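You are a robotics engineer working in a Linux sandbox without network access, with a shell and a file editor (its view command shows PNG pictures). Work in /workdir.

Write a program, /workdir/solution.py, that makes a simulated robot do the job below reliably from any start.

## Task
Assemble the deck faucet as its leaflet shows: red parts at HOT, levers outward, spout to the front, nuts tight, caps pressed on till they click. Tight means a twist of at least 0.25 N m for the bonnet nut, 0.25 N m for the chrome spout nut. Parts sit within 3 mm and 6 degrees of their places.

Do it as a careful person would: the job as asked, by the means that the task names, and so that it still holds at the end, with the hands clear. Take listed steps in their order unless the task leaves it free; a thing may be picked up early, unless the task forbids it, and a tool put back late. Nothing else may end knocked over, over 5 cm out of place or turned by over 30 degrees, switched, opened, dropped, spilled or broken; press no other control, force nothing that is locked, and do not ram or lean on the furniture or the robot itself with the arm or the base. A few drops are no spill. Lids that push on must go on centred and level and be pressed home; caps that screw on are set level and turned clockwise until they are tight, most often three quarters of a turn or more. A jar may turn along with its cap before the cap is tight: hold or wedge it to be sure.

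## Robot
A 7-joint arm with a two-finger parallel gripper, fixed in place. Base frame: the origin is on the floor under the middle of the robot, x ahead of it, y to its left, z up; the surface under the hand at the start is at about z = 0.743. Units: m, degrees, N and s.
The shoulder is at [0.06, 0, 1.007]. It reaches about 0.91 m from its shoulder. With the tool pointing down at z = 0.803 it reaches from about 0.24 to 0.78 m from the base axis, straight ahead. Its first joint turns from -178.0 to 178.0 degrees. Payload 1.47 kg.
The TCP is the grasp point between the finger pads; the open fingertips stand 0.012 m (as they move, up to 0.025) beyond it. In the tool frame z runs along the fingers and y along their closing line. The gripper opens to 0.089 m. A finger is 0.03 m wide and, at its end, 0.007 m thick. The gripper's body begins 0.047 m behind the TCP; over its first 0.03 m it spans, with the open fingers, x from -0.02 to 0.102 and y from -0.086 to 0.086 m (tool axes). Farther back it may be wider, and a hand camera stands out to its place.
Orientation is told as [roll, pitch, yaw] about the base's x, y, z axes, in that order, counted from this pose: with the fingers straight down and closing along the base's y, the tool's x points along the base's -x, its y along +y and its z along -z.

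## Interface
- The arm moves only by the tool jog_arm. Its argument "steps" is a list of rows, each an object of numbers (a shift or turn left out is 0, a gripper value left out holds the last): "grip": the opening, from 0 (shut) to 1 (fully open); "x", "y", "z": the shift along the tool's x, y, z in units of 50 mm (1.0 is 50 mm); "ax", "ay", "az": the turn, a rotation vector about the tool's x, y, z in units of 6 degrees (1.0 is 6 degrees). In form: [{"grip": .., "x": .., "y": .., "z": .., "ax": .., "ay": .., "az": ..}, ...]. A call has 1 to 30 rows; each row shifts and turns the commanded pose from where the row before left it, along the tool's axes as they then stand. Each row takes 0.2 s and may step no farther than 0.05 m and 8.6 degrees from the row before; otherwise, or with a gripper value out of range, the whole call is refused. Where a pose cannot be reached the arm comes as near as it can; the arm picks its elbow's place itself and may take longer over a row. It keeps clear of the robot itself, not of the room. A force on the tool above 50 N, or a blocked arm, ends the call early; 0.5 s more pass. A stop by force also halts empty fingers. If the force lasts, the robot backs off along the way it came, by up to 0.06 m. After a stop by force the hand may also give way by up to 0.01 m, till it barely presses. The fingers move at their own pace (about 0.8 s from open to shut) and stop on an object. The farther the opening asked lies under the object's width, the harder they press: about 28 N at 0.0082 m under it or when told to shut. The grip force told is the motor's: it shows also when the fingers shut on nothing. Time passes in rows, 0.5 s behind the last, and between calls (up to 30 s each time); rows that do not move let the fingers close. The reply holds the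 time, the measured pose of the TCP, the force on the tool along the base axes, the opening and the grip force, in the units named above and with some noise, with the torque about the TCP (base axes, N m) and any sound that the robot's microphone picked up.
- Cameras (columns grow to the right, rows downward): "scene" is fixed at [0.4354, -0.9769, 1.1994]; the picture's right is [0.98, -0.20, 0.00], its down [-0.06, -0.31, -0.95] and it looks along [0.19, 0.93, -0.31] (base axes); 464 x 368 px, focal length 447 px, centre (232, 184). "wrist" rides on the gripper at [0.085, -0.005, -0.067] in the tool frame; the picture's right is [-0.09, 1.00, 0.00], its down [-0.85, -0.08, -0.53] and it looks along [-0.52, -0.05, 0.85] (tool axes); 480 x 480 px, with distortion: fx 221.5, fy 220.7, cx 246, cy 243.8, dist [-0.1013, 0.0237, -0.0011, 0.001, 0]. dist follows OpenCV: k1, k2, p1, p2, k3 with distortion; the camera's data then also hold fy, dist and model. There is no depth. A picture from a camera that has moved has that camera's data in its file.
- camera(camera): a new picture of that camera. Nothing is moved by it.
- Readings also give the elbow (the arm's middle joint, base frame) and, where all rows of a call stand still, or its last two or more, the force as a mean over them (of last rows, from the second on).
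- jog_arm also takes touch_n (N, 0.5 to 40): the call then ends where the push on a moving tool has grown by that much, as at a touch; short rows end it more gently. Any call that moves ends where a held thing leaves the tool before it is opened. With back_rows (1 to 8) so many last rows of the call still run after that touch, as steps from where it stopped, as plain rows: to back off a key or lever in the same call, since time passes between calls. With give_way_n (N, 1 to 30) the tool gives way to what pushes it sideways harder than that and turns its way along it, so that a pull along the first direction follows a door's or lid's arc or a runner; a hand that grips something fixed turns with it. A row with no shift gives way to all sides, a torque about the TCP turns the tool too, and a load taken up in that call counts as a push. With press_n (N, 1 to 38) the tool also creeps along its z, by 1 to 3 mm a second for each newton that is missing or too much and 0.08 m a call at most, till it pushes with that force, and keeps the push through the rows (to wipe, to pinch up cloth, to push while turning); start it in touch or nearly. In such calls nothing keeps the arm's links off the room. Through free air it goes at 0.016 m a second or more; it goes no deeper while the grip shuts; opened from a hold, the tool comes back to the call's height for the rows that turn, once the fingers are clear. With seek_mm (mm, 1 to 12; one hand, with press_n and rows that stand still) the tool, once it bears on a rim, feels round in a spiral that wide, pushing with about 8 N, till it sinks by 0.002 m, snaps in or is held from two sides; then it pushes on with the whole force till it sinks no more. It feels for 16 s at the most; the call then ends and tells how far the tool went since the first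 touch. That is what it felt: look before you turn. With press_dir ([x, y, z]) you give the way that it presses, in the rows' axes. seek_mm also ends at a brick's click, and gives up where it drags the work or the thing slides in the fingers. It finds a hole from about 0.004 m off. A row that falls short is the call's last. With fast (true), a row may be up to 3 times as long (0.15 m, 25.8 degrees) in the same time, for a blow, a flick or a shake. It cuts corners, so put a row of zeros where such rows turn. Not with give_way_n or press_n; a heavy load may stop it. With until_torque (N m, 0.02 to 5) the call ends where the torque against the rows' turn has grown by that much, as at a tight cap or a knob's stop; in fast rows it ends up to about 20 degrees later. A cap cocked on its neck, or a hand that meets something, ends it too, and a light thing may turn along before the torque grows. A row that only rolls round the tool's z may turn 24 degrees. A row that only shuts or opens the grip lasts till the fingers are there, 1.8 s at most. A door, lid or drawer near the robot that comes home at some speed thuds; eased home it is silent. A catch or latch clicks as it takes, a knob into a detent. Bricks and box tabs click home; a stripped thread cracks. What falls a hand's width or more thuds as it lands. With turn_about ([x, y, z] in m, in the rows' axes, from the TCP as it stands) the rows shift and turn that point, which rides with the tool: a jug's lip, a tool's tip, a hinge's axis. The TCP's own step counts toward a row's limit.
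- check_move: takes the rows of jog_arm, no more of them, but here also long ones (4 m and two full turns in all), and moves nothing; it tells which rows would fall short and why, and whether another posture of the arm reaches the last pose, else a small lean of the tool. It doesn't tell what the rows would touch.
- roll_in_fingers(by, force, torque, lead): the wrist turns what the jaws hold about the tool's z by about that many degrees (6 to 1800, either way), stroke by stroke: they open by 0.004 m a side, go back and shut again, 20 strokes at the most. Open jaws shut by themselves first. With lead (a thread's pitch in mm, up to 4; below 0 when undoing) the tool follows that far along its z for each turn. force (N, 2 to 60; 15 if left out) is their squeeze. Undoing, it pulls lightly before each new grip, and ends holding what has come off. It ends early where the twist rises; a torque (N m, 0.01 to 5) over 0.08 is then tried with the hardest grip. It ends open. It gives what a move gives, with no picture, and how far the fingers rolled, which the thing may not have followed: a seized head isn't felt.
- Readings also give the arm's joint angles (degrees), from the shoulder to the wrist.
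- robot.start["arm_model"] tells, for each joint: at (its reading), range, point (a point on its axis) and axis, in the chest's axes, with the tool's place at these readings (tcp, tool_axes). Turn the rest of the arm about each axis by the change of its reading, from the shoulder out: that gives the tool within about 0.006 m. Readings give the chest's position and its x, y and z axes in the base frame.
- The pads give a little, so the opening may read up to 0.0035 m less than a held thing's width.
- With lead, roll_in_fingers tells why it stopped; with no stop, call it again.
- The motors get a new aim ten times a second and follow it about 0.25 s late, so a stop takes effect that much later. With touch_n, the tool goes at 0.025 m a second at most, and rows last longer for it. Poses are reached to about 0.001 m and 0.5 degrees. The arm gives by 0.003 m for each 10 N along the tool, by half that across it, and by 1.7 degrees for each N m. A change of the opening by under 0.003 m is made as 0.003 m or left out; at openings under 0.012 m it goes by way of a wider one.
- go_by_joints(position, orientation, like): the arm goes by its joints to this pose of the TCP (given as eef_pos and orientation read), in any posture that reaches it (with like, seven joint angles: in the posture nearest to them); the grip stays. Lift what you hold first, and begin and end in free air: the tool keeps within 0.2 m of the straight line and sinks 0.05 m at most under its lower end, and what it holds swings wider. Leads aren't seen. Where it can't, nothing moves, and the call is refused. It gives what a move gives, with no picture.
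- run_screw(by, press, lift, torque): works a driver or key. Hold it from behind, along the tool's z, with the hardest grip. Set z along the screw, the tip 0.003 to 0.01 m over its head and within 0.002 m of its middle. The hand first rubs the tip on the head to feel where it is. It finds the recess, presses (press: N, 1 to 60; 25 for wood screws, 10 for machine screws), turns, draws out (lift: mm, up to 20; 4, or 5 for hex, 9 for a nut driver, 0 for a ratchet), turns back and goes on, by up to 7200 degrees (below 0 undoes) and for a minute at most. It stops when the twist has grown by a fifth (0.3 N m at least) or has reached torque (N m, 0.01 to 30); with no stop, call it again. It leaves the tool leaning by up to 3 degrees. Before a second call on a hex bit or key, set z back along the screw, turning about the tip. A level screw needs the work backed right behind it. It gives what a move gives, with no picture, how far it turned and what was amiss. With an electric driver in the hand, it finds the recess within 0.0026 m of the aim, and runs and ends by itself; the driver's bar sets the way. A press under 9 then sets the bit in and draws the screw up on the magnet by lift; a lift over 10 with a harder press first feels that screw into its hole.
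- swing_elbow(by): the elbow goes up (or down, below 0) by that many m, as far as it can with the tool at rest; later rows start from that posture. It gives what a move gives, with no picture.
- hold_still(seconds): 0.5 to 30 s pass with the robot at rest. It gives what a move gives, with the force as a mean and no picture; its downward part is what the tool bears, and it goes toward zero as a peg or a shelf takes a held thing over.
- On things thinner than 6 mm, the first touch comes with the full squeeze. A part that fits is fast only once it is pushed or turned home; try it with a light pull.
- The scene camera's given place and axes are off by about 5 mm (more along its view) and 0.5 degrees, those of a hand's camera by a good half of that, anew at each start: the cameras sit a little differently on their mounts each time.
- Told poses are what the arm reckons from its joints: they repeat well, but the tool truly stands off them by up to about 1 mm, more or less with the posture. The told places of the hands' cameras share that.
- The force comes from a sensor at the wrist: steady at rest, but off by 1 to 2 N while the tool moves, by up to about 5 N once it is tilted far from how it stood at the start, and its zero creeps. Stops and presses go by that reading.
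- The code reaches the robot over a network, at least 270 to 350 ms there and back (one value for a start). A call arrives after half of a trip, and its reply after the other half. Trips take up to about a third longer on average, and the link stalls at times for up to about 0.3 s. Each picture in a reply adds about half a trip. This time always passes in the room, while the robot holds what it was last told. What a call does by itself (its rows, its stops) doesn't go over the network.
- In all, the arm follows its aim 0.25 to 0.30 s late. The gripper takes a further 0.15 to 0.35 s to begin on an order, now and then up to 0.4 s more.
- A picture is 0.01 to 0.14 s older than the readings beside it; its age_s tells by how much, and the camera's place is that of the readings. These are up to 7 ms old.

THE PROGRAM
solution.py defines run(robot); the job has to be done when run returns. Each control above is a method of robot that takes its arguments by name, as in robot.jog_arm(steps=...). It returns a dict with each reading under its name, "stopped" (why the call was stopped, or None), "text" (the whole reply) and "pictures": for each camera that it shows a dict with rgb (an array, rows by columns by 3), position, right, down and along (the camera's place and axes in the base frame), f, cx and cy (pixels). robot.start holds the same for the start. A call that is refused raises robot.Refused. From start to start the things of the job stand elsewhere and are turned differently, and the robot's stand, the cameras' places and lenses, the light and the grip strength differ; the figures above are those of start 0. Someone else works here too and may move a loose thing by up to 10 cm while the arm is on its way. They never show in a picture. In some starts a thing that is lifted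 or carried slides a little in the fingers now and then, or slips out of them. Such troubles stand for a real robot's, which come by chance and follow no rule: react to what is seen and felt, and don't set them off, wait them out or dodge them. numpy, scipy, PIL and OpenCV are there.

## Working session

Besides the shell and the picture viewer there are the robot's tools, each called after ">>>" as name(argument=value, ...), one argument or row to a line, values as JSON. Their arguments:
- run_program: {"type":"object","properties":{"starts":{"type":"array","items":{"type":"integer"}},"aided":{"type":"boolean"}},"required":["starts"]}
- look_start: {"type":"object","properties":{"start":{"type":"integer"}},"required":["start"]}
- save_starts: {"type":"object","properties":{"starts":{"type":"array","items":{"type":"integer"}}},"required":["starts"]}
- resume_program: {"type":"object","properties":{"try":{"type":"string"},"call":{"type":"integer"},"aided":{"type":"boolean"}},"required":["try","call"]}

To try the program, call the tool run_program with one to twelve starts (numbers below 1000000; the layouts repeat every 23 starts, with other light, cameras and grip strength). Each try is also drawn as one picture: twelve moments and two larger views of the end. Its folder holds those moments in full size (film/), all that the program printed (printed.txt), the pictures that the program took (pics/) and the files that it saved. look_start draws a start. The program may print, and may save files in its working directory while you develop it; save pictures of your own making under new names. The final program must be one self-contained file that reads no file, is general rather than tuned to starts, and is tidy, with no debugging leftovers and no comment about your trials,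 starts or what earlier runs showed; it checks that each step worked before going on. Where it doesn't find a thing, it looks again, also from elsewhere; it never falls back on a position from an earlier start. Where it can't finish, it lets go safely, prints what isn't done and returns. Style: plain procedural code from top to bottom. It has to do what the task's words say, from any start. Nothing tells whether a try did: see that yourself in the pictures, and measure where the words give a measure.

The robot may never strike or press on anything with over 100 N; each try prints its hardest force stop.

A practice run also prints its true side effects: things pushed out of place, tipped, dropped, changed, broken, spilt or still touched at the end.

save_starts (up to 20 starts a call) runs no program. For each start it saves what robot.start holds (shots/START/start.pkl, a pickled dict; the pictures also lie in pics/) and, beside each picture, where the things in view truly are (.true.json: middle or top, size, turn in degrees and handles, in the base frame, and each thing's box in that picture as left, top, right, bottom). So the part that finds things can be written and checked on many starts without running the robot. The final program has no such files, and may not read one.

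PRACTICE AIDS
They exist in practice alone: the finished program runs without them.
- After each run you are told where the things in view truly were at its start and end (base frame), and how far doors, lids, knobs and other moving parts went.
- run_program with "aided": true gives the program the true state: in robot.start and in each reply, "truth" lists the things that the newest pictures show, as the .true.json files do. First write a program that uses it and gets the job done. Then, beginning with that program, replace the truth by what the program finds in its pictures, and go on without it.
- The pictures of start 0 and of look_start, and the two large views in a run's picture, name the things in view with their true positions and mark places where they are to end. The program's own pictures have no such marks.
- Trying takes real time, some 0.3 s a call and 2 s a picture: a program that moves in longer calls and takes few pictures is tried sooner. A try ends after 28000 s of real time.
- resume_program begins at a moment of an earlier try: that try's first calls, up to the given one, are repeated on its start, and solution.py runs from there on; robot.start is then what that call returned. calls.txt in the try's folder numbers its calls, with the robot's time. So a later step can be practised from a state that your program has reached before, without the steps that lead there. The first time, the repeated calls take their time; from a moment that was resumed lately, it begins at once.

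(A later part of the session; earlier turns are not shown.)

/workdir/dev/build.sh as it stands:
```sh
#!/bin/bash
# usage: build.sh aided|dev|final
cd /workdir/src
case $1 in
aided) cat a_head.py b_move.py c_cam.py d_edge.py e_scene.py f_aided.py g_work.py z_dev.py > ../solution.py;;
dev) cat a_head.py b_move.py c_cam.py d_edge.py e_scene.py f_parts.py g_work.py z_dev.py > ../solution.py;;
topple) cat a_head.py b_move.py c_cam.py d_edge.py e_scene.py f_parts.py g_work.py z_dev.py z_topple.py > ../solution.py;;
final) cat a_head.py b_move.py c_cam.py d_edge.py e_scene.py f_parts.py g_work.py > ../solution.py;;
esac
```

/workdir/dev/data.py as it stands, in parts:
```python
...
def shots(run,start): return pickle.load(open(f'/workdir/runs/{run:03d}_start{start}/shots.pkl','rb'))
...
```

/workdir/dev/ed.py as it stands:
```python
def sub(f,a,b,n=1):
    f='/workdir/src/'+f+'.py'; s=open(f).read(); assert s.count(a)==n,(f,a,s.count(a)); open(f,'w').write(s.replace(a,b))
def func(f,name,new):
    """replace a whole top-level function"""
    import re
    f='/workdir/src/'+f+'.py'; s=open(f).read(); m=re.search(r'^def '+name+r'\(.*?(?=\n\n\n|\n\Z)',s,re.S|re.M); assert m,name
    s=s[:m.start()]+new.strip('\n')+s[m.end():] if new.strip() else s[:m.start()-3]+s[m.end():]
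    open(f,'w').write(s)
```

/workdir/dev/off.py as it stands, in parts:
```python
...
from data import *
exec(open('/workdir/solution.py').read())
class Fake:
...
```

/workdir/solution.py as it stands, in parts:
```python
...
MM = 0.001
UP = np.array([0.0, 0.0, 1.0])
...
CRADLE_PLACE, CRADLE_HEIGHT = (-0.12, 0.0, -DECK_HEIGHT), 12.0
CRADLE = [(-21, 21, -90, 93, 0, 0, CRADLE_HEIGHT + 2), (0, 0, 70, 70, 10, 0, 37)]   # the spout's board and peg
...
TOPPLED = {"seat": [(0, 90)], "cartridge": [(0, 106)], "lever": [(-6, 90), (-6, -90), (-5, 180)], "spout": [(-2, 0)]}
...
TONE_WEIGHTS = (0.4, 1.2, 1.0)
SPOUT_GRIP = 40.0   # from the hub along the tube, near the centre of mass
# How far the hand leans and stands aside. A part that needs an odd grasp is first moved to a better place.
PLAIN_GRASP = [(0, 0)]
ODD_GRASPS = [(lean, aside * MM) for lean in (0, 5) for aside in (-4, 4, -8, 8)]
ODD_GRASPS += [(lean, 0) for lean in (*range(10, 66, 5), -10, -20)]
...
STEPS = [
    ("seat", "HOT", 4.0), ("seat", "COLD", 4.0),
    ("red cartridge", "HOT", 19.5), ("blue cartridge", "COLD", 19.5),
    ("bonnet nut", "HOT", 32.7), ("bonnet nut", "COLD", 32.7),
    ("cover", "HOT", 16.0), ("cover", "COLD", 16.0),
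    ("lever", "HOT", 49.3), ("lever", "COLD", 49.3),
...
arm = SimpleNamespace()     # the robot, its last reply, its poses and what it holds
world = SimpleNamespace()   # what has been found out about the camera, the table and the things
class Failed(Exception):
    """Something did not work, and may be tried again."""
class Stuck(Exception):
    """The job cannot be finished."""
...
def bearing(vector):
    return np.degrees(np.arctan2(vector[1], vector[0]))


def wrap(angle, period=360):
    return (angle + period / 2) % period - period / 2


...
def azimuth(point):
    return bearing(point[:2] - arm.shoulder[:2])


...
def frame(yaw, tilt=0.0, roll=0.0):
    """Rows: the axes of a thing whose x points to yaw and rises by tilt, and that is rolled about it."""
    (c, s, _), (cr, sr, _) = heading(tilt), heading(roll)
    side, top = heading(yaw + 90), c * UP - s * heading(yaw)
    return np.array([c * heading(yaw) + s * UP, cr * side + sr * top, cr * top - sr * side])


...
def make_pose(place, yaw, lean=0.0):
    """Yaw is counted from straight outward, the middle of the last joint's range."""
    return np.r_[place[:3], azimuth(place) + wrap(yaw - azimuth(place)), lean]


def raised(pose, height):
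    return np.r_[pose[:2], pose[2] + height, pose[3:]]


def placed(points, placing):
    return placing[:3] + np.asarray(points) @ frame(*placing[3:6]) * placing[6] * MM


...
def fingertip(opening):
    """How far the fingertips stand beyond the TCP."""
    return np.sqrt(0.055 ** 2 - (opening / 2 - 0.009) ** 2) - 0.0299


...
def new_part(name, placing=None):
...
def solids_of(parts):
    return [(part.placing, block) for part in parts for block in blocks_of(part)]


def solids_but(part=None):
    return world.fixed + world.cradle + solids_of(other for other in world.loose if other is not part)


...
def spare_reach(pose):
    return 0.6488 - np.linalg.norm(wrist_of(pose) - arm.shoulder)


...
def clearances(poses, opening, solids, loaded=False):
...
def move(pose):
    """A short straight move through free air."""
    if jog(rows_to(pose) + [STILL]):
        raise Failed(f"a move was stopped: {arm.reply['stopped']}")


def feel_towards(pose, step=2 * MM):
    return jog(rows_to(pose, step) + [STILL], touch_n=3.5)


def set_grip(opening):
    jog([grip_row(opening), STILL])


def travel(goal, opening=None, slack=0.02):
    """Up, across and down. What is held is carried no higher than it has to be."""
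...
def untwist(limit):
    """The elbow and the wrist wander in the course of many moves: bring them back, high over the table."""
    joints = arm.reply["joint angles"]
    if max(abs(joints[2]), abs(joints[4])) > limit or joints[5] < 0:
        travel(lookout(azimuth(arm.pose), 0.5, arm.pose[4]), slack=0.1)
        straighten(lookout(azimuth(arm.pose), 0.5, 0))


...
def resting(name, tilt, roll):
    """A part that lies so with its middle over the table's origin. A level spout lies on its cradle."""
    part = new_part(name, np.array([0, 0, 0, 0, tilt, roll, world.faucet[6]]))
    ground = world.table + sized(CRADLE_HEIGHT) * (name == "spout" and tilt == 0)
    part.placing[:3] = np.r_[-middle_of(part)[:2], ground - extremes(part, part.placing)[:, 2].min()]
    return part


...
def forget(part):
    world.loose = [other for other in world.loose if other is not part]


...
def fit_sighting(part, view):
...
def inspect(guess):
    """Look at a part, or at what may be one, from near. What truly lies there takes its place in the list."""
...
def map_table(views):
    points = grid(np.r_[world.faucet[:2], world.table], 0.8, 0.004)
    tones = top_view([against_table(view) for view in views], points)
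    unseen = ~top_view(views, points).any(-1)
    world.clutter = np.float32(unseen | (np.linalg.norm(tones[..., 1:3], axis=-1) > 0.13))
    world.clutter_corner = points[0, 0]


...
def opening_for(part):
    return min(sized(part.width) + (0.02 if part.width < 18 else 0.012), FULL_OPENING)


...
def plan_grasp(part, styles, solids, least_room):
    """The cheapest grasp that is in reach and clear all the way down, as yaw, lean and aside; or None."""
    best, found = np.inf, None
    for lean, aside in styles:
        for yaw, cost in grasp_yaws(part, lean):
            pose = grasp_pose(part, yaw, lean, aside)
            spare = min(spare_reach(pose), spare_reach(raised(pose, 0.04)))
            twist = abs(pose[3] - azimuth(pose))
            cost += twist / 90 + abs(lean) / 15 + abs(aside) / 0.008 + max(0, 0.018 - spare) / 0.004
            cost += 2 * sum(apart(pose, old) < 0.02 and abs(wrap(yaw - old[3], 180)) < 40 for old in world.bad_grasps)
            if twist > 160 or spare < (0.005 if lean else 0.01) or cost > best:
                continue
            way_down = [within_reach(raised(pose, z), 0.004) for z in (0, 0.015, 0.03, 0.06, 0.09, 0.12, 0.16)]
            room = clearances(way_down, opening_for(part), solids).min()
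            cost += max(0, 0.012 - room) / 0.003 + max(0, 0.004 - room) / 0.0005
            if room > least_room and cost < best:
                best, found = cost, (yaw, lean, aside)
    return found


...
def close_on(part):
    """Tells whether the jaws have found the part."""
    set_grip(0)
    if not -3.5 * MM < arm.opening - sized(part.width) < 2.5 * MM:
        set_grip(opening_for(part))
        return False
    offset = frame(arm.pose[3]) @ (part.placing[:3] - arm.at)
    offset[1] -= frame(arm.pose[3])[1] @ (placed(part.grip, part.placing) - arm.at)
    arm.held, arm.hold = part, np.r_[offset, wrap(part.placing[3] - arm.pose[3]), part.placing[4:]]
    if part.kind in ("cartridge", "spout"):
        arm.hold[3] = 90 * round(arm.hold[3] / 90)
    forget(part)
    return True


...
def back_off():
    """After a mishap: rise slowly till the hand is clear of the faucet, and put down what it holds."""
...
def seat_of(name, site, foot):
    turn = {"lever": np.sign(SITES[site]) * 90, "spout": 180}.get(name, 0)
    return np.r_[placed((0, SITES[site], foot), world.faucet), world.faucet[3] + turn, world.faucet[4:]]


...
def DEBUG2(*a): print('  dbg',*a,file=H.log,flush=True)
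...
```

```bash
cd /workdir; cat src/c_cam.py src/d_edge.py src/e_scene.py
```

```text
# ---------------------------------------------------------------- the hand camera

def blur(image, sigma):
    return cv2.GaussianBlur(np.float32(image), (0, 0), sigma)


def sample(image, pixels):
    flat = pixels.reshape(-1, pixels.shape[-2], 2).astype(np.float32)
    return cv2.remap(image, flat, None, cv2.INTER_LINEAR).reshape(pixels.shape[:-1] + image.shape[2:])


def peaks(score, least, gap):
    found = np.argwhere((score > least) & (score >= cv2.dilate(score, np.ones((gap, gap)))))
    return sorted(map(tuple, found), key=lambda cell: -score[cell])


def eye(view):
    return view.place + view.axes @ world.mount[:3]


def project(view, points):
    axes = view.axes @ cv2.Rodrigues(world.mount[3:])[0]
    x, y, z = np.moveaxis((points - eye(view)) @ axes, -1, 0)
    z = np.maximum(z, 0.3 * np.hypot(x, y) + 1e-6)
    x, y = x / z, y / z
    k1, k2, p1, p2, k3 = view.lens
    r2 = x * x + y * y
    gain = 1 + r2 * (k1 + r2 * (k2 + r2 * k3)) + 2 * p1 * y + 2 * p2 * x
    return np.stack([x * gain + p2 * r2, y * gain + p1 * r2], -1) * view.focal + view.centre


def mask_out(view, mask, corners):
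    cv2.fillConvexPoly(mask, cv2.convexHull(project(view, corners).astype(np.int32)), 0)


def look():
    """A view: brightness, redness and yellowness, plain (colours) and as logarithms (tones)."""
    picture = arm.robot.camera(camera="wrist")["pictures"]["wrist"]
    rgb = blur(picture["rgb"], 0.7)
    mix = np.float32([[1 / 3, 1 / 3, 1 / 3], [1, -1, 0], [0.5, 0.5, -1]]).T
    view = SimpleNamespace(
        tones=np.log(rgb + 12) @ mix, colours=rgb @ mix / np.median(rgb[:len(rgb) // 2]),
        place=np.array(picture["position"]),
        axes=Rotation.from_matrix(np.c_[picture["right"], picture["down"], picture["along"]]).as_matrix(),
        focal=np.array([picture["f"], picture.get("fy", picture["f"])]),
        centre=np.array([picture["cx"], picture["cy"]]), lens=picture.get("dist", np.zeros(5)),
        free=np.zeros(rgb.shape[:2], np.float32))
    view.free[5:int(project(view, arm.at - 0.015 * arm.axes[:, 2])[1]), 5:-5] = 1
    finger = np.array([(x, y, z) for x in (-16, 16) for y, z in ((-1, 1), (9, 1), (-1, -60), (35, -60))]) * MM
    finger += [0, arm.opening / 2, fingertip(arm.opening)]
    for side in (-1, 1):
        mask_out(view, view.free, arm.at + finger * [1, side, 1] @ arm.axes.T)
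    return view


def look_from(pose, opening=None):
    untwist(70)
    travel(within_reach(pose, 0.008), opening)
    return look()


def without(view, solids):
    """The view without what the solids hide."""
    free = view.free.copy()
    for placing, (x0, x1, y0, y1, rounding, z0, z1) in solids:
        spans = np.linspace((x0, y0, z0), (x1, y1, z1), 3 if rounding else 12)
        corners = np.stack(np.meshgrid(*spans.T), -1).reshape(-1, 1, 3) + rounding * heading(np.arange(0, 360, 30.0))
        corners = placed(corners.reshape(-1, 3), placing)
        corners = corners[(corners - view.place) @ view.axes[:, 2] > 0.01]
        if len(corners):
            mask_out(view, free, corners)
    return SimpleNamespace(**{**vars(view), "free": free})


def median_tones(views, points):
    return np.median(np.concatenate([
        sample(view.tones, project(view, points))[sample(view.free, project(view, points)) > 0.9]
        for view in views]), axis=0)


def wood_mask(view):
    tones = blur(view.tones, 1.5)
    level = cv2.medianBlur(np.uint8(tones[..., 0] * 40), 41) / 40
    wood = (np.linalg.norm(tones[..., 1:] - world.wood[1:], axis=-1) < 0.14) & (np.abs(tones[..., 0] - level) < 0.2)
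    return np.float32(cv2.erode(np.uint8(wood * view.free), np.ones((9, 9))))


def grain_mismatch(numbers, views, grains, points, seen):
    world.mount, world.table = numbers[:6], numbers[6]
    values = np.array([sample(grain, project(view, points + world.table * UP)) for view, grain in zip(views, grains)])
    return (values - (values * seen).sum(0) / seen.sum(0))[seen]


def calibrate(views, centre):
    """Find how the camera sits and how high the table is: then its grain is the same in all views."""
    world.wood = median_tones(views, grid(np.r_[centre[:2], world.table], 0.3, 0.01))
    masks = [wood_mask(view) for view in views]
    numbers = np.r_[world.mount, world.table]
    for sigma, step in ((4, 0.012), (2, 0.008), (1, 0.0056)):
        grains, seen = [], []
        points = grid(np.r_[centre[:2], world.table], 0.5, step)
        for view, mask in zip(views, masks):
            shade = (view.tones[..., 0] - 0.7 * view.tones[..., 2]) * mask
            fine, coarse = (blur(shade, width) / (blur(mask, width) + 1e-6) for width in (sigma, 3 * sigma))
            grains.append(fine - coarse)
            near = np.linalg.norm(points - view.place, axis=-1) < 0.65
            seen.append(near & (sample(blur(mask, sigma), project(view, points)) > 0.9))
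        shared = np.sum(seen, axis=0) > 2
        if shared.sum() < 300:
            raise Failed("too little of the table is in view")
        data = views, grains, points[shared] * [1, 1, 0], np.array(seen)[:, shared]
        nudges = 0.7 * MM * sigma * np.array([1, 1, 1, 2, 2, 2, 1])
        for _ in range(7):
            slopes = np.array([grain_mismatch(numbers + nudge, *data) - grain_mismatch(numbers - nudge, *data)
                               for nudge in np.diag(nudges)]) / 2
            misses = grain_mismatch(numbers, *data)
            heft = slopes / (1 + (misses / (3 * np.median(np.abs(misses)))) ** 2)
            numbers = numbers - 1.5 * nudges * np.linalg.solve(heft @ slopes.T, heft @ misses)


# ---------------------------------------------------------------- fitting outlines to pictures
# An outline is an array of edge points, each with its place and its direction.

def circle(radius, z, y=0.0):
    angles = np.arange(0, 360, 5.0 if radius > 9 else 10.0)
    return np.stack([radius * heading(angles) + [0, y, z], heading(angles + 90)], 1)


def line(start, end):
    span = np.subtract(end, start)
    length = np.linalg.norm(span)
    return np.array([[start + span * t, span / length] for t in np.linspace(0.15, 0.85, 6 + int(length / 4))])


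def polygon(corners):
    return np.concatenate([line(corners[k - 1], corners[k]) for k in range(len(corners))])


def rectangle(half_x, half_y, z, y=0.0):
    return polygon([(half_x * i, y + half_y * j, z) for i, j in ((1, 1), (-1, 1), (-1, -1), (1, -1))])


def nearest_edges(view, outline, placing, window):
    """For each point: its pixel, its normal, the way to the best edge near by and that edge's weight."""
    pixels = project(view, placed(outline[:, 0], placing))
    along = project(view, placed(outline[:, 0] + 0.1 * outline[:, 1], placing)) - pixels
    normals = along[:, ::-1] * [1, -1] / (np.linalg.norm(along, axis=1, keepdims=True) + 1e-12)
    ways = np.arange(-12, 12.1, 0.5)
    profile = sample(view.colours, pixels[:, None] + ways[:, None] * normals[:, None])
    slope = np.linalg.norm(profile[:, 4:] - profile[:, :-4], axis=-1)
    left, mid, right, ways = slope[:, :-2], slope[:, 1:-1], slope[:, 2:], ways[3:-3]
    merit = np.sqrt(mid) * (mid >= left) * (mid > right) * np.exp(-0.5 * (ways / window) ** 2)
    best = np.arange(len(pixels)), merit.argmax(1)
    bend = np.maximum(2 * mid - left - right, 1e-6)
    way = ways[best[1]] + np.clip(0.25 * (right - left) / bend, -0.25, 0.25)[best]
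    return pixels, normals, way, np.tanh(mid[best] / 0.1) ** 2


def fit_outline(views, outlines, placing, freedoms, windows=(3, 2, 1.5, 1, 1)):
    """Move the placing along its freedoms till the outlines, one for each view, lie on edges.

    Gives the placing and the share of the points that then lie on an edge.
    """
    change = np.zeros(len(freedoms))
    for window in windows:
        now = placing + change @ freedoms
        slopes, ways, weights = [], [], []
        for view, outline in zip(views, outlines):
            pixels, normals, way, weight = nearest_edges(view, outline, now, window)
            free = sample(view.free, pixels) > 0.99
            moved = [project(view, placed(outline[:, 0], now + 0.01 * freedom)) for freedom in freedoms]
            slopes.append(100 * ((moved - pixels) * normals).sum(-1).T[free])
            ways.append(way[free])
            weights.append(weight[free])
        slopes, ways, weights = map(np.concatenate, (slopes, ways, weights))
        step = np.zeros(len(freedoms))
        for _ in range(6):
            heft = slopes.T * weights / (1 + ((ways - slopes @ step) / (0.6 * window)) ** 2)
            step = np.linalg.solve(heft @ slopes + np.eye(len(step)), heft @ ways - change)
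        change += step
    on_edge = weights * np.exp(-0.5 * ((ways - slopes @ step) / 0.8) ** 2)
    return placing + change @ freedoms, on_edge.sum() / (len(on_edge) + 10)


# ---------------------------------------------------------------- the faucet and the leaflet

def top_view(views, points):
    """The tones at the points, mostly from the views that look straight down on them."""
    total, weights = 0, 1e-9
    for view in views:
        pixels, ray = project(view, points), view.place - points
        weight = (sample(view.free, pixels) > 0.99) * (ray[..., 2] / np.linalg.norm(ray, axis=-1)) ** 6
        total, weights = total + sample(view.tones, pixels) * weight[..., None], weights + weight[..., None]
    return np.float32(total / weights)


def spot_faucet(views):
    """Look for a red and a blue label on a grey plate between two brass sockets."""
    points = grid(polar(0, 0.25, world.table + DECK_HEIGHT + 0.018), 0.8, 0.003)
    tones = blur(top_view(views, points), 1)
    label = np.array([(x, y, 0) for x in (-7, 0, 7) for y in (41, 47, 57, 63)])
    socket = 11 * heading(np.arange(0, 360, 30.0)) + [0, SITES["HOT"], 0]
    plate = np.array([(x, y, 0) for x in (-19, 19) for y in (25, 40, 55, 70)]
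                     + [(x, y, 0) for x in (-6, 6) for y in (27, 77)])
    placings = np.array([(0, 0, 0, yaw, 0, 0, size)
                         for yaw in range(-180, 180, 3) for size in np.arange(0.85, 1.2, 0.05)])
    patterns = np.array([placed([label, -label, socket, -socket, plate, -plate], placing) for placing in placings])
    to_blue = patterns[:, 1].mean(1)
    best, found = 0.1, None
    for cell in peaks(blur(-tones[..., 2], 2), -0.1, 7)[:300]:
        seen = sample(tones, ((patterns - to_blue[:, None, None])[..., :2] / 0.003 + cell)[..., ::-1])
        seen -= np.median(seen[:, 4:], axis=(1, 2), keepdims=True)
        means = seen.mean(2)
        signs = np.c_[means[:, 0, 1], -means[:, 1, 2], means[:, 2, 2], means[:, 3, 2]]
        scores = (signs.min(1) + signs.mean(1)) / 2 - np.linalg.norm(seen[:, 4:, :, 1:], axis=-1).mean((1, 2))
        k = scores.argmax()
        if scores[k] > best:
            best, found = scores[k], np.r_[(points[cell] - to_blue[k])[:2], world.table + DECK_HEIGHT, placings[k, 3:]]
    return found


def fit_faucet(views, placing):
    freedoms = np.diag([0.005, 0.005, 0.003, 3, 0, 0, 0.05])
    labels = [rectangle(10, 17, LABEL_TOP, y) for y in (-51.7, 51.7)]
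    rims = [circle(radius, SOCKET_TOP, SITES[site]) for radius in (10.65, 15) for site in ("HOT", "COLD")]
    placing, _ = fit_outline(views, [np.concatenate(labels)] * len(views), placing, freedoms, (4, 3, 2, 1))
    outline = np.concatenate(labels + rims + [circle(7.6, POST_TOP)])
    return fit_outline(views, [outline] * len(views), placing, freedoms, (1.5, 1, 1))


def find_leaflet(views):
    """It stands behind the faucet: grey inside its rim, with wood outside."""
    pairs = [((4, y, 7), (-14, y, 0)) for y in np.linspace(-190, 190, 9)]
    pairs += [((0.53 * z, side * 207, z), (0.53 * z, side * 227, z)) for side in (-1, 1) for z in range(10, 160, 20)]
    placings = np.array([np.r_[(world.faucet[:3] + [x, y, 0] @ frame(world.faucet[3]))[:2], world.table,
                               world.faucet[3] + turn, 0, 0, size]
                         for x in np.arange(0.09, 0.22, 0.01) for y in np.arange(-0.3, 0.3, 0.01)
                         for turn in (-5, -2.5, 0, 2.5, 5) for size in (0.9, 0.96, 1.02, 1.08)])
    points = np.array([placed(pairs, placing) for placing in placings]).reshape(len(placings), -1, 3)
    scores = 0
    for view in views:
        pixels = project(view, points)
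        woody = np.clip(sample(view.tones, pixels)[..., 2] - world.wood[2], -0.16, -0.04)
        free = sample(view.free, pixels) > 0.99
        scores = scores + ((woody[:, 1::2] - woody[:, ::2]) * (free[:, 1::2] & free[:, ::2])).sum(1)
    rim = polygon([(0, -217, 0), (0, 217, 0), (143, 217, 274), (143, -217, 274)])
    freedoms = np.diag([0.01, 0.01, 0, 3, 0, 0, 0.04])
    return fit_outline(views, [rim] * len(views), placings[scores.argmax()], freedoms, (5, 4, 3, 2, 1))[0]


def survey():
    """Look over the table from high up till the faucet is found and all round it has been seen."""
    straighten(lookout(45, 0.45, 0))
    views, faucet = {}, None
    for angles in ((45, 22.5, 0, -22.5, -45), (-67.5, -34, -11, 11, 34, 67.5), (90, -90)):
        views.update({angle: look_from(lookout(angle)) for angle in angles})
        faucet = spot_faucet(list(views.values()))
        if faucet is not None:
            break
    else:
        raise Failed("the faucet was not found")
    middle = azimuth(faucet)
    for angle in np.arange(135, -136, -22.5):
        if abs(angle - middle) < 52 and angle not in views:
            views[angle] = look_from(lookout(angle))
    views = list(views.values())
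    for aside, turn, lean in ((-15, -90, 25), (-15, -120, 0), (0, 0, -5), (15, 120, 0), (15, 90, 25)):
        views.append(look_from(lookout(middle + aside, 0.48, lean, turn)))
    calibrate(views, polar(middle, 0.55, 0))
    faucet = spot_faucet(views)
    world.faucet, quality = (None, 0) if faucet is None else fit_faucet(views, faucet)
    if quality < 0.3:
        raise Failed("the faucet was not seen clearly")
    leaflet = find_leaflet(views)
    world.paper = median_tones(views, placed([(0.52 * z, y, z) for z in range(20, 200, 10)
                                              for y in range(-180, 181, 20)], leaflet))
    world.fixed = [(np.r_[world.faucet[:6], 1], STAND),
                   (world.faucet, (0, 0, -101, 101, 28, 0, 17)), (world.faucet, (0, 0, 0, 0, 11, 0, POST_TOP)),
                   (leaflet + [0, 0, 0, 0, -27.5, 0, 0], (0, 8, -222, 222, 0, 0, 320)),
                   (leaflet, (100, 205, -222, 222, 0, 0, 180))]
    world.fixed += [(world.faucet, (0, 0, y, y, 15, 0, SOCKET_TOP)) for y in (SITES["HOT"], SITES["COLD"])]
    cradle = np.r_[world.faucet[:3] + CRADLE_PLACE @ frame(world.faucet[3]), world.faucet[3:]]
    world.cradle = [(cradle, block) for block in CRADLE]
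    return views


def camera_pose_over(point, yaw, lean=0.0):
    """The pose that puts the camera at this point."""
    return make_pose(point - tool_axes([0, 0, 0, yaw, lean]) @ arm.camera, yaw, lean)


def measure_faucet():
    """Look from near with the hand turned both ways: what is left of the camera's error then shows twice over."""
    middle = azimuth(world.faucet)
    left, right = ([look_from(camera_pose_over(placed((0, y * side, POST_TOP + 130), world.faucet), middle + 90 * side))
                    for y in (SITES["HOT"], 0, SITES["COLD"])] for side in (1, -1))
    for _ in range(2):
        error = (fit_faucet(left, world.faucet)[0] - fit_faucet(right, world.faucet)[0])[:3] * [0.5, 0.5, 0]
        world.mount[:3] -= error @ left[0].axes
        world.faucet, sharpness = fit_faucet(left + right, world.faucet)
    if sharpness < 0.3:
        raise Failed("the faucet was not seen clearly from near")
```

```bash
cd /workdir; cat src/z_topple.py; ls; ls tries 2>/dev/null | tail -5; cat dev/ed.py; cat dev/end.py; cat dev/mc2.py; cat dev/lg.py
```

```text
_ts=take_stock
def take_stock():
    world.upset.update(n for n,_,_ in STEPS)
    arm.pose=make_pose(arm.at,bearing(arm.axes[:,1])+90)
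    set_grip(FULL_OPENING); _ts()
    print('stock '+' '.join('%s:%d'%(p.name,p.placing[5]) for p in world.loose if p.toppled))
def right(name):
    for _ in range(5):
        find_missing()
        P=[p for p in world.loose if p.name==name and (p.toppled or not hasattr(p,'view'))]
        if not P: return
        p=look_again(P[-1])
        if not p.toppled: print('upright '+name); continue
        if not take(p): set_aside()
        else: stand_up()
    print('gave up '+name)
def bring_within_reach():
    for name in dict.fromkeys(p.name for p in world.loose if p.toppled):
        try: persist(right,name)
        except Stuck as e: print('stuck %s'%e); back_off()
    raise Stuck('end of test')
dev
pics
runs
shots
solution.py
src
start0
tmp
def sub(f,a,b,n=1):
    f='/workdir/src/'+f+'.py'; s=open(f).read(); assert s.count(a)==n,(f,a,s.count(a)); open(f,'w').write(s.replace(a,b))
def func(f,name,new):
    """replace a whole top-level function"""
    import re
    f='/workdir/src/'+f+'.py'; s=open(f).read(); m=re.search(r'^def '+name+r'\(.*?(?=\n\n\n|\n\Z)',s,re.S|re.M); assert m,name
    s=s[:m.start()]+new.strip('\n')+s[m.end():] if new.strip() else s[:m.start()-3]+s[m.end():]
    open(f,'w').write(s)
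"""end.py run...: last seen true state of each part against its place (dz mm / off mm / tilt / yaw)"""
import sys; sys.path.insert(0,'/workdir/dev')
from data import *
Z={'seat':[12],'red cartridge':[46.5],'blue cartridge':[46.5],'bonnet nut':[35.4],'cover':[31.3],'lever':[57],'red button':[71.5],'blue button':[71.5],'ring':[27.3,68.5],'spout':[54.3],'spout nut':[78.5],'cap':[93.3]}
for run in map(int,sys.argv[1:]):
  for s in starts(run):
    D=shots(run,s); F=D['world'].get('faucet')
    if F is None: continue
    R=np.array([uu(F[3]),uu(F[3]+90),[0,0,1]]); E={}
    for T in [c[1] for c in sorted([(c['n'],c['r'].get('truth') or []) for c in D['calls']]+[(c['n'],c['truth']) for c in D['shots']],key=lambda c:c[0])]+[D['world'].get('end',[])]:
        for t in T:
            if t['name'] not in KN: continue
            k=KN[t['name']]; p=R@(t['centre']-F[:3])*1000/F[6]; y=t['yaw']-F[3]; dy=0
            if k=='lever': p=p-26.2*uu(y); dy=(y-90*np.sign(p[1])+180)%360-180
            if k=='spout': p=p-65.3*uu(y-90); dy=(y+90+180)%360-180
            site=round(p[1]/101); off=np.hypot(p[0],p[1]-101*site)
            if off<8 and abs(site)<2 and p[2]>0:
                i=int(k=='ring' and p[2]>50); E[(list(Z).index(k),k,site,i)]=(p[2]-Z[k][i],off,t['tilt'],dy)
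    print(run,s,len(E),' '.join('%s%+.0f'%(k[1].split()[-1][:3],v[0])+('o%.0f'%v[1])*int(v[1]>2.2)+('t%d'%v[2])*int(2<v[2]<178)+('y%.0f'%v[3])*int(abs(v[3])>1.5) for k,v in sorted(E.items())))
import os; os.environ['OMP_NUM_THREADS']=os.environ['OPENBLAS_NUM_THREADS']='1'
exec(open('dev/off.py').read())
import multiprocessing as mp,collections
L=pickle.load(open('tmp/lay.pkl','rb'))
def setup(s,i):
    W,A,P=L[s]; vars(world).update(W); arm.shoulder=A['shoulder']; arm.camera=A['camera']; world.bad_grasps=[]; rng=np.random.default_rng([s,i]); F=world.faucet
    world.loose=[new_part(n,p.copy()) for n,p in P]; cr=np.r_[F[:3]+CRADLE_PLACE@frame(F[3]),F[3:]]; world.cradle=[(cr,b) for b in CRADLE]
    step=rng.choice([k for k in range(17) if k!=13]); early=rng.random()<0.3; world.fixed=list(world.fixed)
    for k in range(step+1):
        seat=seat_of(*STEPS[k]); p=min((p for p in world.loose if p.name==STEPS[k][0]),key=lambda p:apart(p.placing,seat))
        if k==step or not early: forget(p)
        if k<step and not early: world.fixed+=solids_of([new_part(p.name,seat)])
    while True:
        t=max(0,rng.uniform(-.3,1)); at=p.placing[:3]*(1-t)+seat[:3]*t+np.r_[rng.normal(0,0.045,2),0]
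        post=(0,0)
        if p.kind in TOPPLED and rng.random()<(0.8 if p.kind=='cartridge' else 0.35): post=TOPPLED[p.kind][-1 if rng.random()<0.7 else 0]
        r=resting(p.name,*post).placing; yaw=rng.uniform(0,360); q=new_part(p.name,np.r_[at*[1,1,0]+r[:3]@frame(yaw),yaw,r[4:]])
        if distances(extremes(q,q.placing),solids_but()+[(world.fixed[4][0],(0,205,-222,222,0,0,50))]).min()>0.0005: break
    world.loose.append(q); return q
def can(p,S,odd): return plan_grasp(p,PLAIN_GRASP,S,0.004) or plan_grasp(p,PLAIN_GRASP+odd,S,-0.002)
O0=opening_for; Y0=grasp_yaws
def one(a):
    global opening_for,grasp_yaws
    opening_for,grasp_yaws=O0,Y0; p=setup(*a); S=solids_but(p); F=world.faucet
    info='%s %s r%d %s gap%.0f R%.2f'%(a,p.name,p.placing[5],(frame(F[3])@(middle_of(p)-F[:3])*1000)[:2].round(),1000*distances(extremes(p,p.placing),S).min(),apart(p.placing,arm.shoulder))
    if can(p,S,ODD_GRASPS): return 'v0',info
    odd=ODD_GRASPS+[(l,a*MM) for l in (0,5) for a in (-12,12,-16,16)]
    if can(p,S,odd): return 'aside',info
    opening_for=lambda p:min(sized(p.width)+0.007,FULL_OPENING)
    if can(p,S,odd): return 'narrow',info
    if p.toppled or p.kind=='cartridge':
        grasp_yaws=lambda p,l:[(y+d,c) for y,c in Y0(p,l) for d in (0,-12,12,-24,24)] if len(Y0(p,l))<5 else Y0(p,l)
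        if can(p,S,odd): return 'skew',info
    if can(p,world.fixed+world.cradle+solids_of([q for q in world.loose if q.kind=='spout']),odd): return 'blockers',info
    return 'no',info
if __name__=='__main__':
    R=mp.Pool(2).map(one,[(s,i) for s in sorted({s%23:s for s in L}.values()) for i in range(20)],4)
    print(collections.Counter(r[0] for r in R))
    for r in sorted(R):
        if r[0]!='v0': print(*r)
"""usage: lg.py run start from to [regex]: compact log in the faucet's frame (mm)"""
import sys,re; sys.path.insert(0,'/workdir/dev')
from data import *
run,start,a,b=map(int,sys.argv[1:5]); D=shots(run,start); F=D['world']['faucet']; R=np.array([uu(F[3]),uu(F[3]+90),[0,0,1]])
L={int(l.split()[0]):l for l in open(f'/workdir/runs/{run:03d}_start{start}/log.txt') if l[0].isdigit()}
f=lambda v,n=1:','.join('%.*f'%(n,x) for x in v)
print('faucet',F)
C={c['n']:c for c in D['calls']}
for n in range(a,b+1):
    if n not in L or (len(sys.argv)>5 and not re.search(sys.argv[5],L[n])): continue
    if n not in C: print(n,'/'.join(L[n].strip().split(' ',1)[1].split('/')[-2:])); continue
    c=C[n]; r=c['r']; m=re.search(r'TRUE (\[.*\]) (\S+) tilt (\S+)',L[n])
    t=' T %s y%.0f t%s'%(f(R@(eval(m[1])-F[:3])*1000),float(m[2])-F[3],m[3]) if m else ''
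    print(n,'/'.join(c['tag'].split('/')[-2:]),f(R@(r['eef_pos']-F[:3])*1000),'y%.0f'%((r['orientation'][2]-F[3])%360-180),'F',f(R@r['contact_force'],0),'Tz%.2f'%r['torque'][2],'o%.1f'%(r['opening']*1000),c['ex'].replace('the tool went since the first touch','went').replace('stopped in row','row')[:90]+t)
```

```bash
cd /workdir; cp -r src tmp/src_v5; cat > tmp/e.py <<'EOF'
exec(open('dev/ed.py').read())
func('g_work','grasp_yaws','''
def grasp_yaws(part, lean, aside):
    """The yaws at which the jaws fit the part, each with what it costs. Jaws that stand askew turn it square."""
    own = part.placing[3]
    skews = (0, -12, 12, -24, 24) if lean or aside else (0,)
    if part.toppled and (part.placing[5] != 180 or part.bars):
        return [(own + turn + skew, abs(skew) / 8) for turn in (-90, 90) for skew in skews
                if not (skew and part.kind in ("lever", "spout"))]
    if part.kind == "cartridge":
        return [(own + turn + skew, abs(skew) / 8) for turn in (0, 90, 180, 270) for skew in skews]
    if part.kind == "spout":
        return [(own + turn, 0) for turn in (0, 180)
                if abs(wrap(world.faucet[3] + 180 + turn - azimuth(world.faucet))) < 150]
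    if part.kind == "lever":
        # Fingers that lean far only reach the hub's middle, so an arm that points away is not in their way.
        return [(own + turn + skew, abs(skew) / 20) for turn in (0, 180) for skew in range(-60, 61, 10)
                if abs(skew) <= 20 or lean > 40 and (turn == 0 or abs(skew) <= 30)]
    return [(world.faucet[3] + turn, 0) for turn in range(0, 360, 5)]
''')
sub('g_work','in grasp_yaws(part, lean):','in grasp_yaws(part, lean, aside):')
sub('g_work','if not (skew and part.kind in ("lever", "spout"))]','if not (skew and part.kind == "lever")]')
sub('g_work','''    if part.kind in ("cartridge", "spout"):
        arm.hold[3]''','''    if part.kind in ("cartridge", "spout") or part.toppled:
        arm.hold[3]''')
sub('a_head','for aside in (-4, 4, -8, 8)]','for aside in (-4, 4, -8, 8, -11, 11)]')
func('g_work','look_again','''
def feel_lever(part):
    """A lever looks much the same upside down, but then its arm stands higher. Gives the lever as it lies."""
    upright = np.r_[part.placing[:2], world.table, part.placing[3], 0, 0, part.placing[6]]
    poses = [make_pose(placed(LEVER_ARM, upright) + fingertip(0) * UP, upright[3] + turn) for turn in (0, 90, 180, 270)]
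    rooms = [min(clearances([raised(pose, z) for z in (0, 0.04, 0.08, 0.12)], 0, solids_but(part)).min(),
                 spare_reach(raised(pose, 0.02)), (165 - abs(pose[3] - azimuth(pose))) * MM) for pose in poses]
    if max(rooms) < 0.004:
        return part
    pose = poses[np.argmax(rooms)]
    set_grip(0)
    travel(raised(pose, 0.02))
    flipped = feel_towards(raised(pose, -0.003), MM) and arm.at[2] > pose[2] + 2.8 * MM
    DEBUG2("lever felt", part.placing[5], (arm.at[2] - pose[2]) / MM)
    move(raised(pose, 0.03))
    set_grip(opening_for(part))
    lying = resting("lever", *(TOPPLED["lever"][-1] if flipped else (0, 0))).placing
    felt = new_part("lever", np.r_[upright[:2], lying[2], upright[3], lying[4:]])
    fit_sighting(felt, part.view)
    forget(part)
    world.loose.append(felt)
    return felt


def look_again(part):
    untwist(40)
    found = inspect(part)
    if found is None or found.name != part.name:
        raise Failed(f"the {part.name} is not where it was")
    if found.name == "lever" and found.name in world.upset and found.placing[5] % 180 == 0:
        return feel_lever(found)
    return found
''')
sub('a_head','SPOUT_GRIP = 40.0','LEVER_ARM = (32, 0, 10)   # a point on top of it\nSPOUT_GRIP = 40.0')
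EOF
python3 tmp/e.py
cat > dev/resume.py <<'EOF'
"""resume.py run start done [stop]: dev build that goes on from an earlier try's knowledge"""
import sys,os,base64; sys.path.insert(0,'/workdir/dev')
from data import *
run,start,done=map(int,sys.argv[1:4]); stop=int(sys.argv[4]) if len(sys.argv)>4 else 17
W=shots(run,start)['world']
K={k:W[k] for k in ('faucet','mount','table','wood','paper','upset','clutter_corner')}; K['fixed']=W['fixed'][:7]; K['clutter']=np.packbits(W['clutter']>0.5,axis=1); n=W['clutter'].shape[1]
os.system('/workdir/dev/build.sh dev')
open('/workdir/solution.py','a').write('''
import base64
K=pickle.loads(base64.b64decode(%r)); K['clutter']=np.float32(np.unpackbits(K['clutter'],axis=1)[:,:%d])
ALL=list(STEPS)
def take_stock():
    vars(world).update(K); world.fixed=list(K['fixed']); world.stocked=True; world.done=%d
    cr=np.r_[world.faucet[:3]+CRADLE_PLACE@frame(world.faucet[3]),world.faucet[3:]]; world.cradle=[(cr,b) for b in CRADLE]
    world.fixed+=solids_of(new_part(s[0],seat_of(*s)) for s in STEPS[:world.done])
    arm.pose=make_pose(arm.at,bearing(arm.axes[:,1])+90,np.degrees(np.arctan2(arm.axes[2,0],-arm.axes[2,2]))); back_off()
def bring_within_reach(): pass
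_fit=fit
def fit(*step):
    if STEPS.index(step)>=%d: raise Stuck('end of test')
    if STEPS.index(step)>=world.done: _fit(*step)
'''%(base64.b64encode(pickle.dumps(K)),n,done,stop))
EOF
grep -n '!!' runs/031_start60/log.txt runs/031_start58/log.txt runs/031_start51/log.txt runs/031_start52/log.txt | cut -c1-150; cat runs/031_start{60,58,51,52}/printed.txt | cut -c1-150
```

```text
runs/031_start60/log.txt:403:  !! Trying again: the lever slipped out of the fingers.
runs/031_start58/log.txt:139:  !! Trying again: the red cartridge slipped out of the fingers.
runs/031_start58/log.txt:163:  !! Trying again: the hand cannot get at the red cartridge.
runs/031_start58/log.txt:168:  !! Trying again: the hand cannot get at the red cartridge.
runs/031_start58/log.txt:173:  !! Trying again: the hand cannot get at the red cartridge.
runs/031_start58/log.txt:178:  !! Trying again: the hand cannot get at the red cartridge.
runs/031_start58/log.txt:183:  !! Trying again: the hand cannot get at the red cartridge.
runs/031_start58/log.txt:188:  !! Trying again: the hand cannot get at the red cartridge.
runs/031_start58/log.txt:189:  !! Stopped: it failed too often. Not done: seat at HOT, seat at COLD, red cartridge at HOT, blue cartridge at COLD, bon
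runs/031_start51/log.txt:131:  !! Trying again: the red cartridge slipped out of the fingers.
runs/031_start51/log.txt:161:  !! Trying again: the fingers met something over the red cartridge.
runs/031_start51/log.txt:172:  !! Trying again: the fingers met something over the red cartridge.
runs/031_start51/log.txt:183:  !! Trying again: the fingers met something over the red cartridge.
runs/031_start51/log.txt:194:  !! Trying again: the fingers met something over the red cartridge.
runs/031_start51/log.txt:205:  !! Trying again: the fingers met something over the red cartridge.
runs/031_start51/log.txt:216:  !! Trying again: the fingers met something over the red cartridge.
runs/031_start51/log.txt:217:  !! Stopped: it failed too often. Not done: seat at HOT, seat at COLD, red cartridge at HOT, blue cartridge at COLD, bon
runs/031_start52/log.txt:96:  !! Trying again: the fingers met something over the ring.
runs/031_start52/log.txt:101:  !! Trying again: the hand cannot get at the ring.
runs/031_start52/log.txt:106:  !! Trying again: the ring is not where it was.
runs/031_start52/log.txt:159:  !! Stopped: the ring was not found. Not done: seat at HOT, seat at COLD, red cartridge at HOT, blue cartridge at COLD, 
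326 the lever slipped out of the fingers.
112 the red cartridge slipped out of the fingers.
133 the hand cannot get at the red cartridge.
136 the hand cannot get at the red cartridge.
139 the hand cannot get at the red cartridge.
142 the hand cannot get at the red cartridge.
145 the hand cannot get at the red cartridge.
148 the hand cannot get at the red cartridge.
148 Stopped: it failed too often. Not done: seat at HOT, seat at COLD, red
106 the red cartridge slipped out of the fingers.
131 the fingers met something over the red cartridge.
138 the fingers met something over the red cartridge.
145 the fingers met something over the red cartridge.
152 the fingers met something over the red cartridge.
159 the fingers met something over the red cartridge.
166 the fingers met something over the red cartridge.
166 Stopped: it failed too often. Not done: seat at HOT, seat at COLD, red
77 the fingers met something over the ring.
80 the hand cannot get at the ring.
83 the ring is not where it was.
134 Stopped: the ring was not found. Not done: seat at HOT, seat at COLD, red
```

```bash
cd /workdir; python3 dev/lg.py 31 60 300 400 'lever' | grep -E 'close_on|let_go|set_on/travel' | head; sed -n '324,328p' runs/031_start60/calls.txt | cut -c1-150; python3 dev/resume.py 31 58 0 3
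```

```text
324 close_on/set_grip -68.6,404.6,-31.0 y1 F 0,-0,-0 Tz-0.01 o24.8  T -44.6,405.4,-51.6 y2 t0
326 set_on/travel -38.4,335.4,4.6 y23 F 0,0,-0 Tz0.00 o0.0 row 6: the held thing left the tool T -26.9,355.3,-53.6 y20 t175
352 close_on/set_grip -28.9,364.1,-36.5 y111 F 1,-0,-0 Tz-0.01 o74.0  T -26.1,355.9,-52.6 y20 t175
356 let_go/set_grip -45.6,442.1,-36.5 y117 F 0,0,-0 Tz-0.01 o86.0  T -41.2,435.0,-53.6 y26 t175
357 let_go/move -45.5,442.3,-12.9 y117 F 0,0,-0 Tz-0.01 o86.0  T -41.2,435.0,-53.6 y26 t175
364 close_on/set_grip -62.3,424.3,-30.9 y26 F 0,-1,-0 Tz-0.01 o24.8  T -41.2,435.0,-53.6 y27 t175
366 set_on/travel -1.0,94.6,109.1 y90 F 1,-0,-1 Tz-0.01 o24.8  T -1.0,117.6,87.4 y91 t174
377 let_go/set_grip -0.4,95.7,73.4 y91 F 0,-0,-0 Tz-0.01 o36.8  T -0.7,119.0,52.4 y91 t177
378 let_go/move -0.4,95.8,101.3 y91 F 0,-0,-0 Tz-0.01 o36.8  T -0.7,119.0,52.4 y91 t177
385 close_on/set_grip -253.9,-284.1,-31.7 y-14 F 0,-0,-0 Tz-0.01 o25.2  T -230.3,-289.4,-51.6 y-12 t0
324 753.2 s jog_arm
325 754.5 s jog_arm
326 756.5 s jog_arm
327 758.1 s jog_arm
328 764.8 s jog_arm
```

>>> resume_program(
  try="031_start58",
  call=112,
  aided=true,
)

```text
start 58: the program ran to its end; ended at 610 s after 142 calls; force stops 0; side effects: none; picture: runs/032_start58/film.png
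truly, at the start (base frame, m): rubber valve seat middle [0.551, -0.112, 0.758], turned -127.0 degrees; red valve cartridge middle [0.441, -0.556, 0.778], turned -112.0 degrees; chrome valve cover middle [0.645, -0.173, 0.767], turned -151.0 degrees; faucet lever middle [0.796, -0.136, 0.758], turned -54.0 degrees; white bearing ring middle [0.554, -0.212, 0.754], turned -159.0 degrees; rubber valve seat middle [0.397, -0.529, 0.758], turned -88.0 degrees; blue valve cartridge middle [0.719, -0.118, 0.778], turned -168.0 degrees; chrome valve cover middle [0.412, -0.748, 0.767], turned -103.0 degrees; faucet lever middle [0.246, -0.681, 0.758], turned -4.0 degrees; white bearing ring middle [0.327, -0.302, 0.754], turned -168.0 degrees; swing spout middle [0.431, -0.34, 0.787], turned -31.0 degrees; bonnet nut middle [0.671, -0.3, 0.758], turned -117.0 degrees; red index button middle [0.307, -0.588, 0.756], turned -110.0 degrees; bonnet nut middle [0.368, -0.654, 0.758], turned -96.0 degrees; blue index button middle [0.51, -0.178, 0.756], turned -136.0 degrees; chrome spout nut middle [0.808, -0.3, 0.756], turned -114.0 degrees
truly, at the end (base frame, m): red valve cartridge middle [0.589, -0.313, 0.86], turned -121.0 degrees; chrome valve cover middle [0.645, -0.173, 0.767], turned -151.0 degrees; faucet lever middle [0.796, -0.136, 0.758], turned -54.0 degrees; white bearing ring middle [0.554, -0.212, 0.754], turned -159.0 degrees; rubber valve seat middle [0.478, -0.495, 0.823], turned -88.0 degrees; blue valve cartridge middle [0.719, -0.118, 0.778], turned -168.0 degrees; chrome valve cover middle [0.412, -0.748, 0.767], turned -103.0 degrees; faucet lever middle [0.246, -0.681, 0.758], turned -4.0 degrees; white bearing ring middle [0.327, -0.302, 0.754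], turned -168.0 degrees; swing spout middle [0.431, -0.34, 0.787], turned -31.0 degrees; bonnet nut middle [0.671, -0.3, 0.758], turned -117.0 degrees; red index button middle [0.307, -0.588, 0.756], turned -110.0 degrees; bonnet nut middle [0.368, -0.654, 0.758], turned -96.0 degrees; blue index button middle [0.51, -0.178, 0.756], turned -136.0 degrees; chrome spout nut middle [0.808, -0.3, 0.756], turned -114.0 degrees; black dome cap middle [0.292, -0.488, 0.758], turned -142.0 degrees
138 Stopped: end of test. Not done: blue cartridge at COLD, bonnet
```

```bash
cd /workdir; python3 dev/lg.py 32 58 0 142 'close_on|let_go/set|stand_up/set' | cut -c1-140 | head -30; python3 dev/resume.py 31 51 0 3
```

```text
faucet [  0.5325  -0.4044   0.8107 -31.282    0.       0.       1.0592]
61 close_on/set_grip -136.1,259.7,-25.9 y20 F 0,-0,0 Tz0.00 o20.5  T -136.0,259.5,-52.7 y-96 t0
70 let_go/set_grip -0.4,107.1,60.0 y-0 F 0,-0,-0 Tz0.01 o33.1  T -0.0,107.0,12.3 y-106 t0
80 close_on/set_grip -97.7,-165.7,-26.1 y5 F 0,-0,-0 Tz0.00 o20.5  T -97.3,-166.3,-52.7 y-58 t0
85 let_go/set_grip 0.5,-106.9,60.1 y0 F 0,-1,0 Tz0.00 o33.1  T 0.5,-105.7,12.3 y-57 t0
95 close_on/set_grip -57.9,-166.7,-25.7 y16 F 1,-0,-0 Tz0.00 o29.7  T -59.9,-162.3,-50.7 y-100 t106
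99 let_go/set_grip -259.9,-120.8,-23.9 y12 F 0,-0,0 Tz0.00 o40.0  T -262.2,-120.2,-50.7 y-104 t106
107 close_on/set_grip -250.6,-123.5,-25.8 y-16 F 1,0,0 Tz0.00 o28.1  T -262.2,-120.2,-50.7 y-105 t106
112 stand_up/set_grip -225.2,-126.5,-25.2 y-30 F 0,-0,-0 Tz0.01 o32.9  T -235.3,-120.2,-50.7 y-119 t106
114 stand_up/set_grip -239.5,-118.9,-31.5 y-30 F 0,-0,0 Tz-0.04 o28.1  T -236.1,-120.7,-50.7 y-119 t106
118 stand_up/set_grip -211.0,-135.7,-29.3 y-30 F 1,-0,-0 Tz0.03 o32.9  T -222.9,-129.1,-32.7 y-130 t0
119 stand_up/set_grip -211.0,-135.7,-29.4 y-30 F 1,-0,-0 Tz0.01 o49.9  T -222.9,-129.1,-32.7 y-130 t0
127 close_on/set_grip -223.3,-129.3,-0.2 y-39 F 0,-0,0 Tz0.00 o9.7  T -222.9,-129.1,-32.7 y-128 t1
137 let_go/set_grip 1.0,106.4,81.5 y0 F 0,0,-0 Tz0.01 o29.7  T 0.8,107.5,49.3 y-90 t0
```

>>> resume_program(
  try="031_start51",
  call=106,
  aided=true,
)

```text
start 51: the program ran to its end; ended at 803 s after 242 calls; force stops 0; side effects: none; picture: runs/033_start51/film.png
truly, at the start (base frame, m): rubber valve seat middle [0.501, 0.026, 0.748], turned -92.0 degrees; red valve cartridge middle [0.625, -0.367, 0.767], turned -74.0 degrees; chrome valve cover middle [0.734, 0.037, 0.756], turned -97.0 degrees; faucet lever middle [0.782, 0.216, 0.748], turned -10.0 degrees; white bearing ring middle [0.58, -0.031, 0.744], turned -92.0 degrees; rubber valve seat middle [0.572, -0.3, 0.748], turned -119.0 degrees; blue valve cartridge middle [0.65, 0.118, 0.767], turned -126.0 degrees; chrome valve cover middle [0.672, -0.46, 0.756], turned -141.0 degrees; faucet lever middle [0.619, -0.626, 0.748], turned 17.0 degrees; white bearing ring middle [0.467, -0.254, 0.744], turned -76.0 degrees; swing spout middle [0.521, -0.162, 0.775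], turned -16.0 degrees; bonnet nut middle [0.678, 0.018, 0.747], turned -114.0 degrees; red index button middle [0.481, -0.406, 0.746], turned -74.0 degrees; bonnet nut middle [0.586, -0.421, 0.747], turned -83.0 degrees; blue index button middle [0.47, 0.081, 0.746], turned -138.0 degrees; chrome spout nut middle [0.755, 0.162, 0.746], turned -83.0 degrees
truly, at the end (base frame, m): red valve cartridge middle [0.663, -0.081, 0.847], turned 83.0 degrees; chrome valve cover middle [0.734, 0.037, 0.756], turned -97.0 degrees; faucet lever middle [0.782, 0.216, 0.748], turned -10.0 degrees; white bearing ring middle [0.58, -0.031, 0.744], turned -92.0 degrees; rubber valve seat middle [0.635, -0.283, 0.812], turned 3.0 degrees; blue valve cartridge middle [0.65, 0.118, 0.767], turned -126.0 degrees; chrome valve cover middle [0.672, -0.46, 0.756], turned -141.0 degrees; faucet lever middle [0.619, -0.626, 0.748], turned 17.0 degrees; white bearing ring middle [0.467, -0.254, 0.744], turned -76.0 degrees; swing spout middle [0.521, -0.162, 0.775], turned -16.0 degrees; bonnet nut middle [0.577, 0.062, 0.747], turned -109.0 degrees; red index button middle [0.481, -0.406, 0.746], turned -74.0 degrees; bonnet nut middle [0.586, -0.421, 0.747], turned -83.0 degrees; blue index button middle [0.47, 0.081, 0.746], turned -138.0 degrees; chrome spout nut middle [0.755, 0.162, 0.746], turned -83.0 degrees; black dome cap middle [0.695, -0.29, 0.748], turned -116.0 degrees
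82 the seat slipped out of the fingers.
178 the red cartridge slipped out of the fingers.
238 Stopped: end of test. Not done: blue cartridge at COLD, bonnet
```

```bash
cd /workdir; python3 dev/lg.py 33 51 0 200 'close_on|let_go/set|stand_up/set' | cut -c1-140 | head -30; python3 dev/resume.py 31 60 8 10
```

```text
faucet [ 0.6491 -0.1829  0.799  -7.7344  0.      0.      1.0078]
61 close_on/set_grip -174.4,186.8,-26.8 y10 F -0,0,0 Tz0.02 o19.1  T -174.9,187.0,-51.0 y-84 t0
70 let_go/set_grip -1.0,100.8,60.6 y-0 F -0,0,-0 Tz0.01 o32.0  T -1.0,102.7,13.0 y-93 t0
80 close_on/set_grip -223.1,-184.5,-26.8 y-35 F 0,1,1 Tz0.03 o19.6  T -223.4,-183.9,-51.0 y-124 t0
110 close_on/set_grip -147.3,-156.7,-30.3 y4 F -0,0,-0 Tz0.02 o19.1  T -147.4,-156.4,-49.0 y95 t90
115 stand_up/set_grip -222.1,-183.9,-29.2 y-36 F -0,0,-0 Tz0.01 o24.8  T -222.4,-183.7,-49.0 y54 t90
117 stand_up/set_grip -234.1,-175.4,-32.6 y-37 F -1,-0,-0 Tz0.14 o19.1  T -222.4,-183.7,-49.0 y53 t90
121 stand_up/set_grip -207.3,-195.5,-28.6 y-37 F -0,0,0 Tz0.03 o25.3  T -220.2,-185.5,-51.0 y-25 t180
122 stand_up/set_grip -207.3,-195.5,-28.6 y-37 F 0,1,0 Tz0.05 o42.1  T -220.2,-185.5,-51.0 y-25 t180
130 close_on/set_grip -219.8,-186.0,-27.1 y-35 F -0,0,-0 Tz0.02 o19.1  T -220.2,-185.5,-51.0 y-25 t180
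135 let_go/set_grip 0.2,-101.4,60.3 y0 F -0,0,0 Tz0.01 o32.0  T -0.5,-101.1,13.0 y11 t180
145 close_on/set_grip -87.8,-119.4,-25.6 y-31 F -0,0,0 Tz0.02 o25.5  T -107.6,-107.6,-49.0 y113 t106
149 let_go/set_grip -114.5,-154.4,-25.8 y-35 F -0,1,0 Tz0.01 o38.4  T -133.5,-140.4,-49.0 y115 t106
157 close_on/set_grip -123.7,-148.3,-26.5 y-35 F 0,1,0 Tz0.02 o25.5  T -133.5,-140.4,-49.0 y115 t106
162 stand_up/set_grip -222.2,-183.6,-25.6 y-37 F -0,0,0 Tz0.02 o31.5  T -232.6,-176.0,-49.0 y117 t106
164 stand_up/set_grip -235.8,-174.4,-32.0 y-37 F -1,0,0 Tz0.09 o25.5  T -232.6,-176.0,-49.0 y114 t106
168 stand_up/set_grip -209.8,-193.6,-28.1 y-36 F -0,0,-0 Tz0.01 o31.5  T -219.2,-185.3,-32.0 y-27 t0
169 stand_up/set_grip -209.8,-193.6,-28.1 y-36 F -0,0,-0 Tz0.02 o48.8  T -219.2,-185.3,-32.0 y-27 t0
177 close_on/set_grip -218.9,-186.0,-1.9 y-24 F -0,0,-0 Tz0.02 o9.2  T -219.2,-185.3,-32.0 y-23 t0
```

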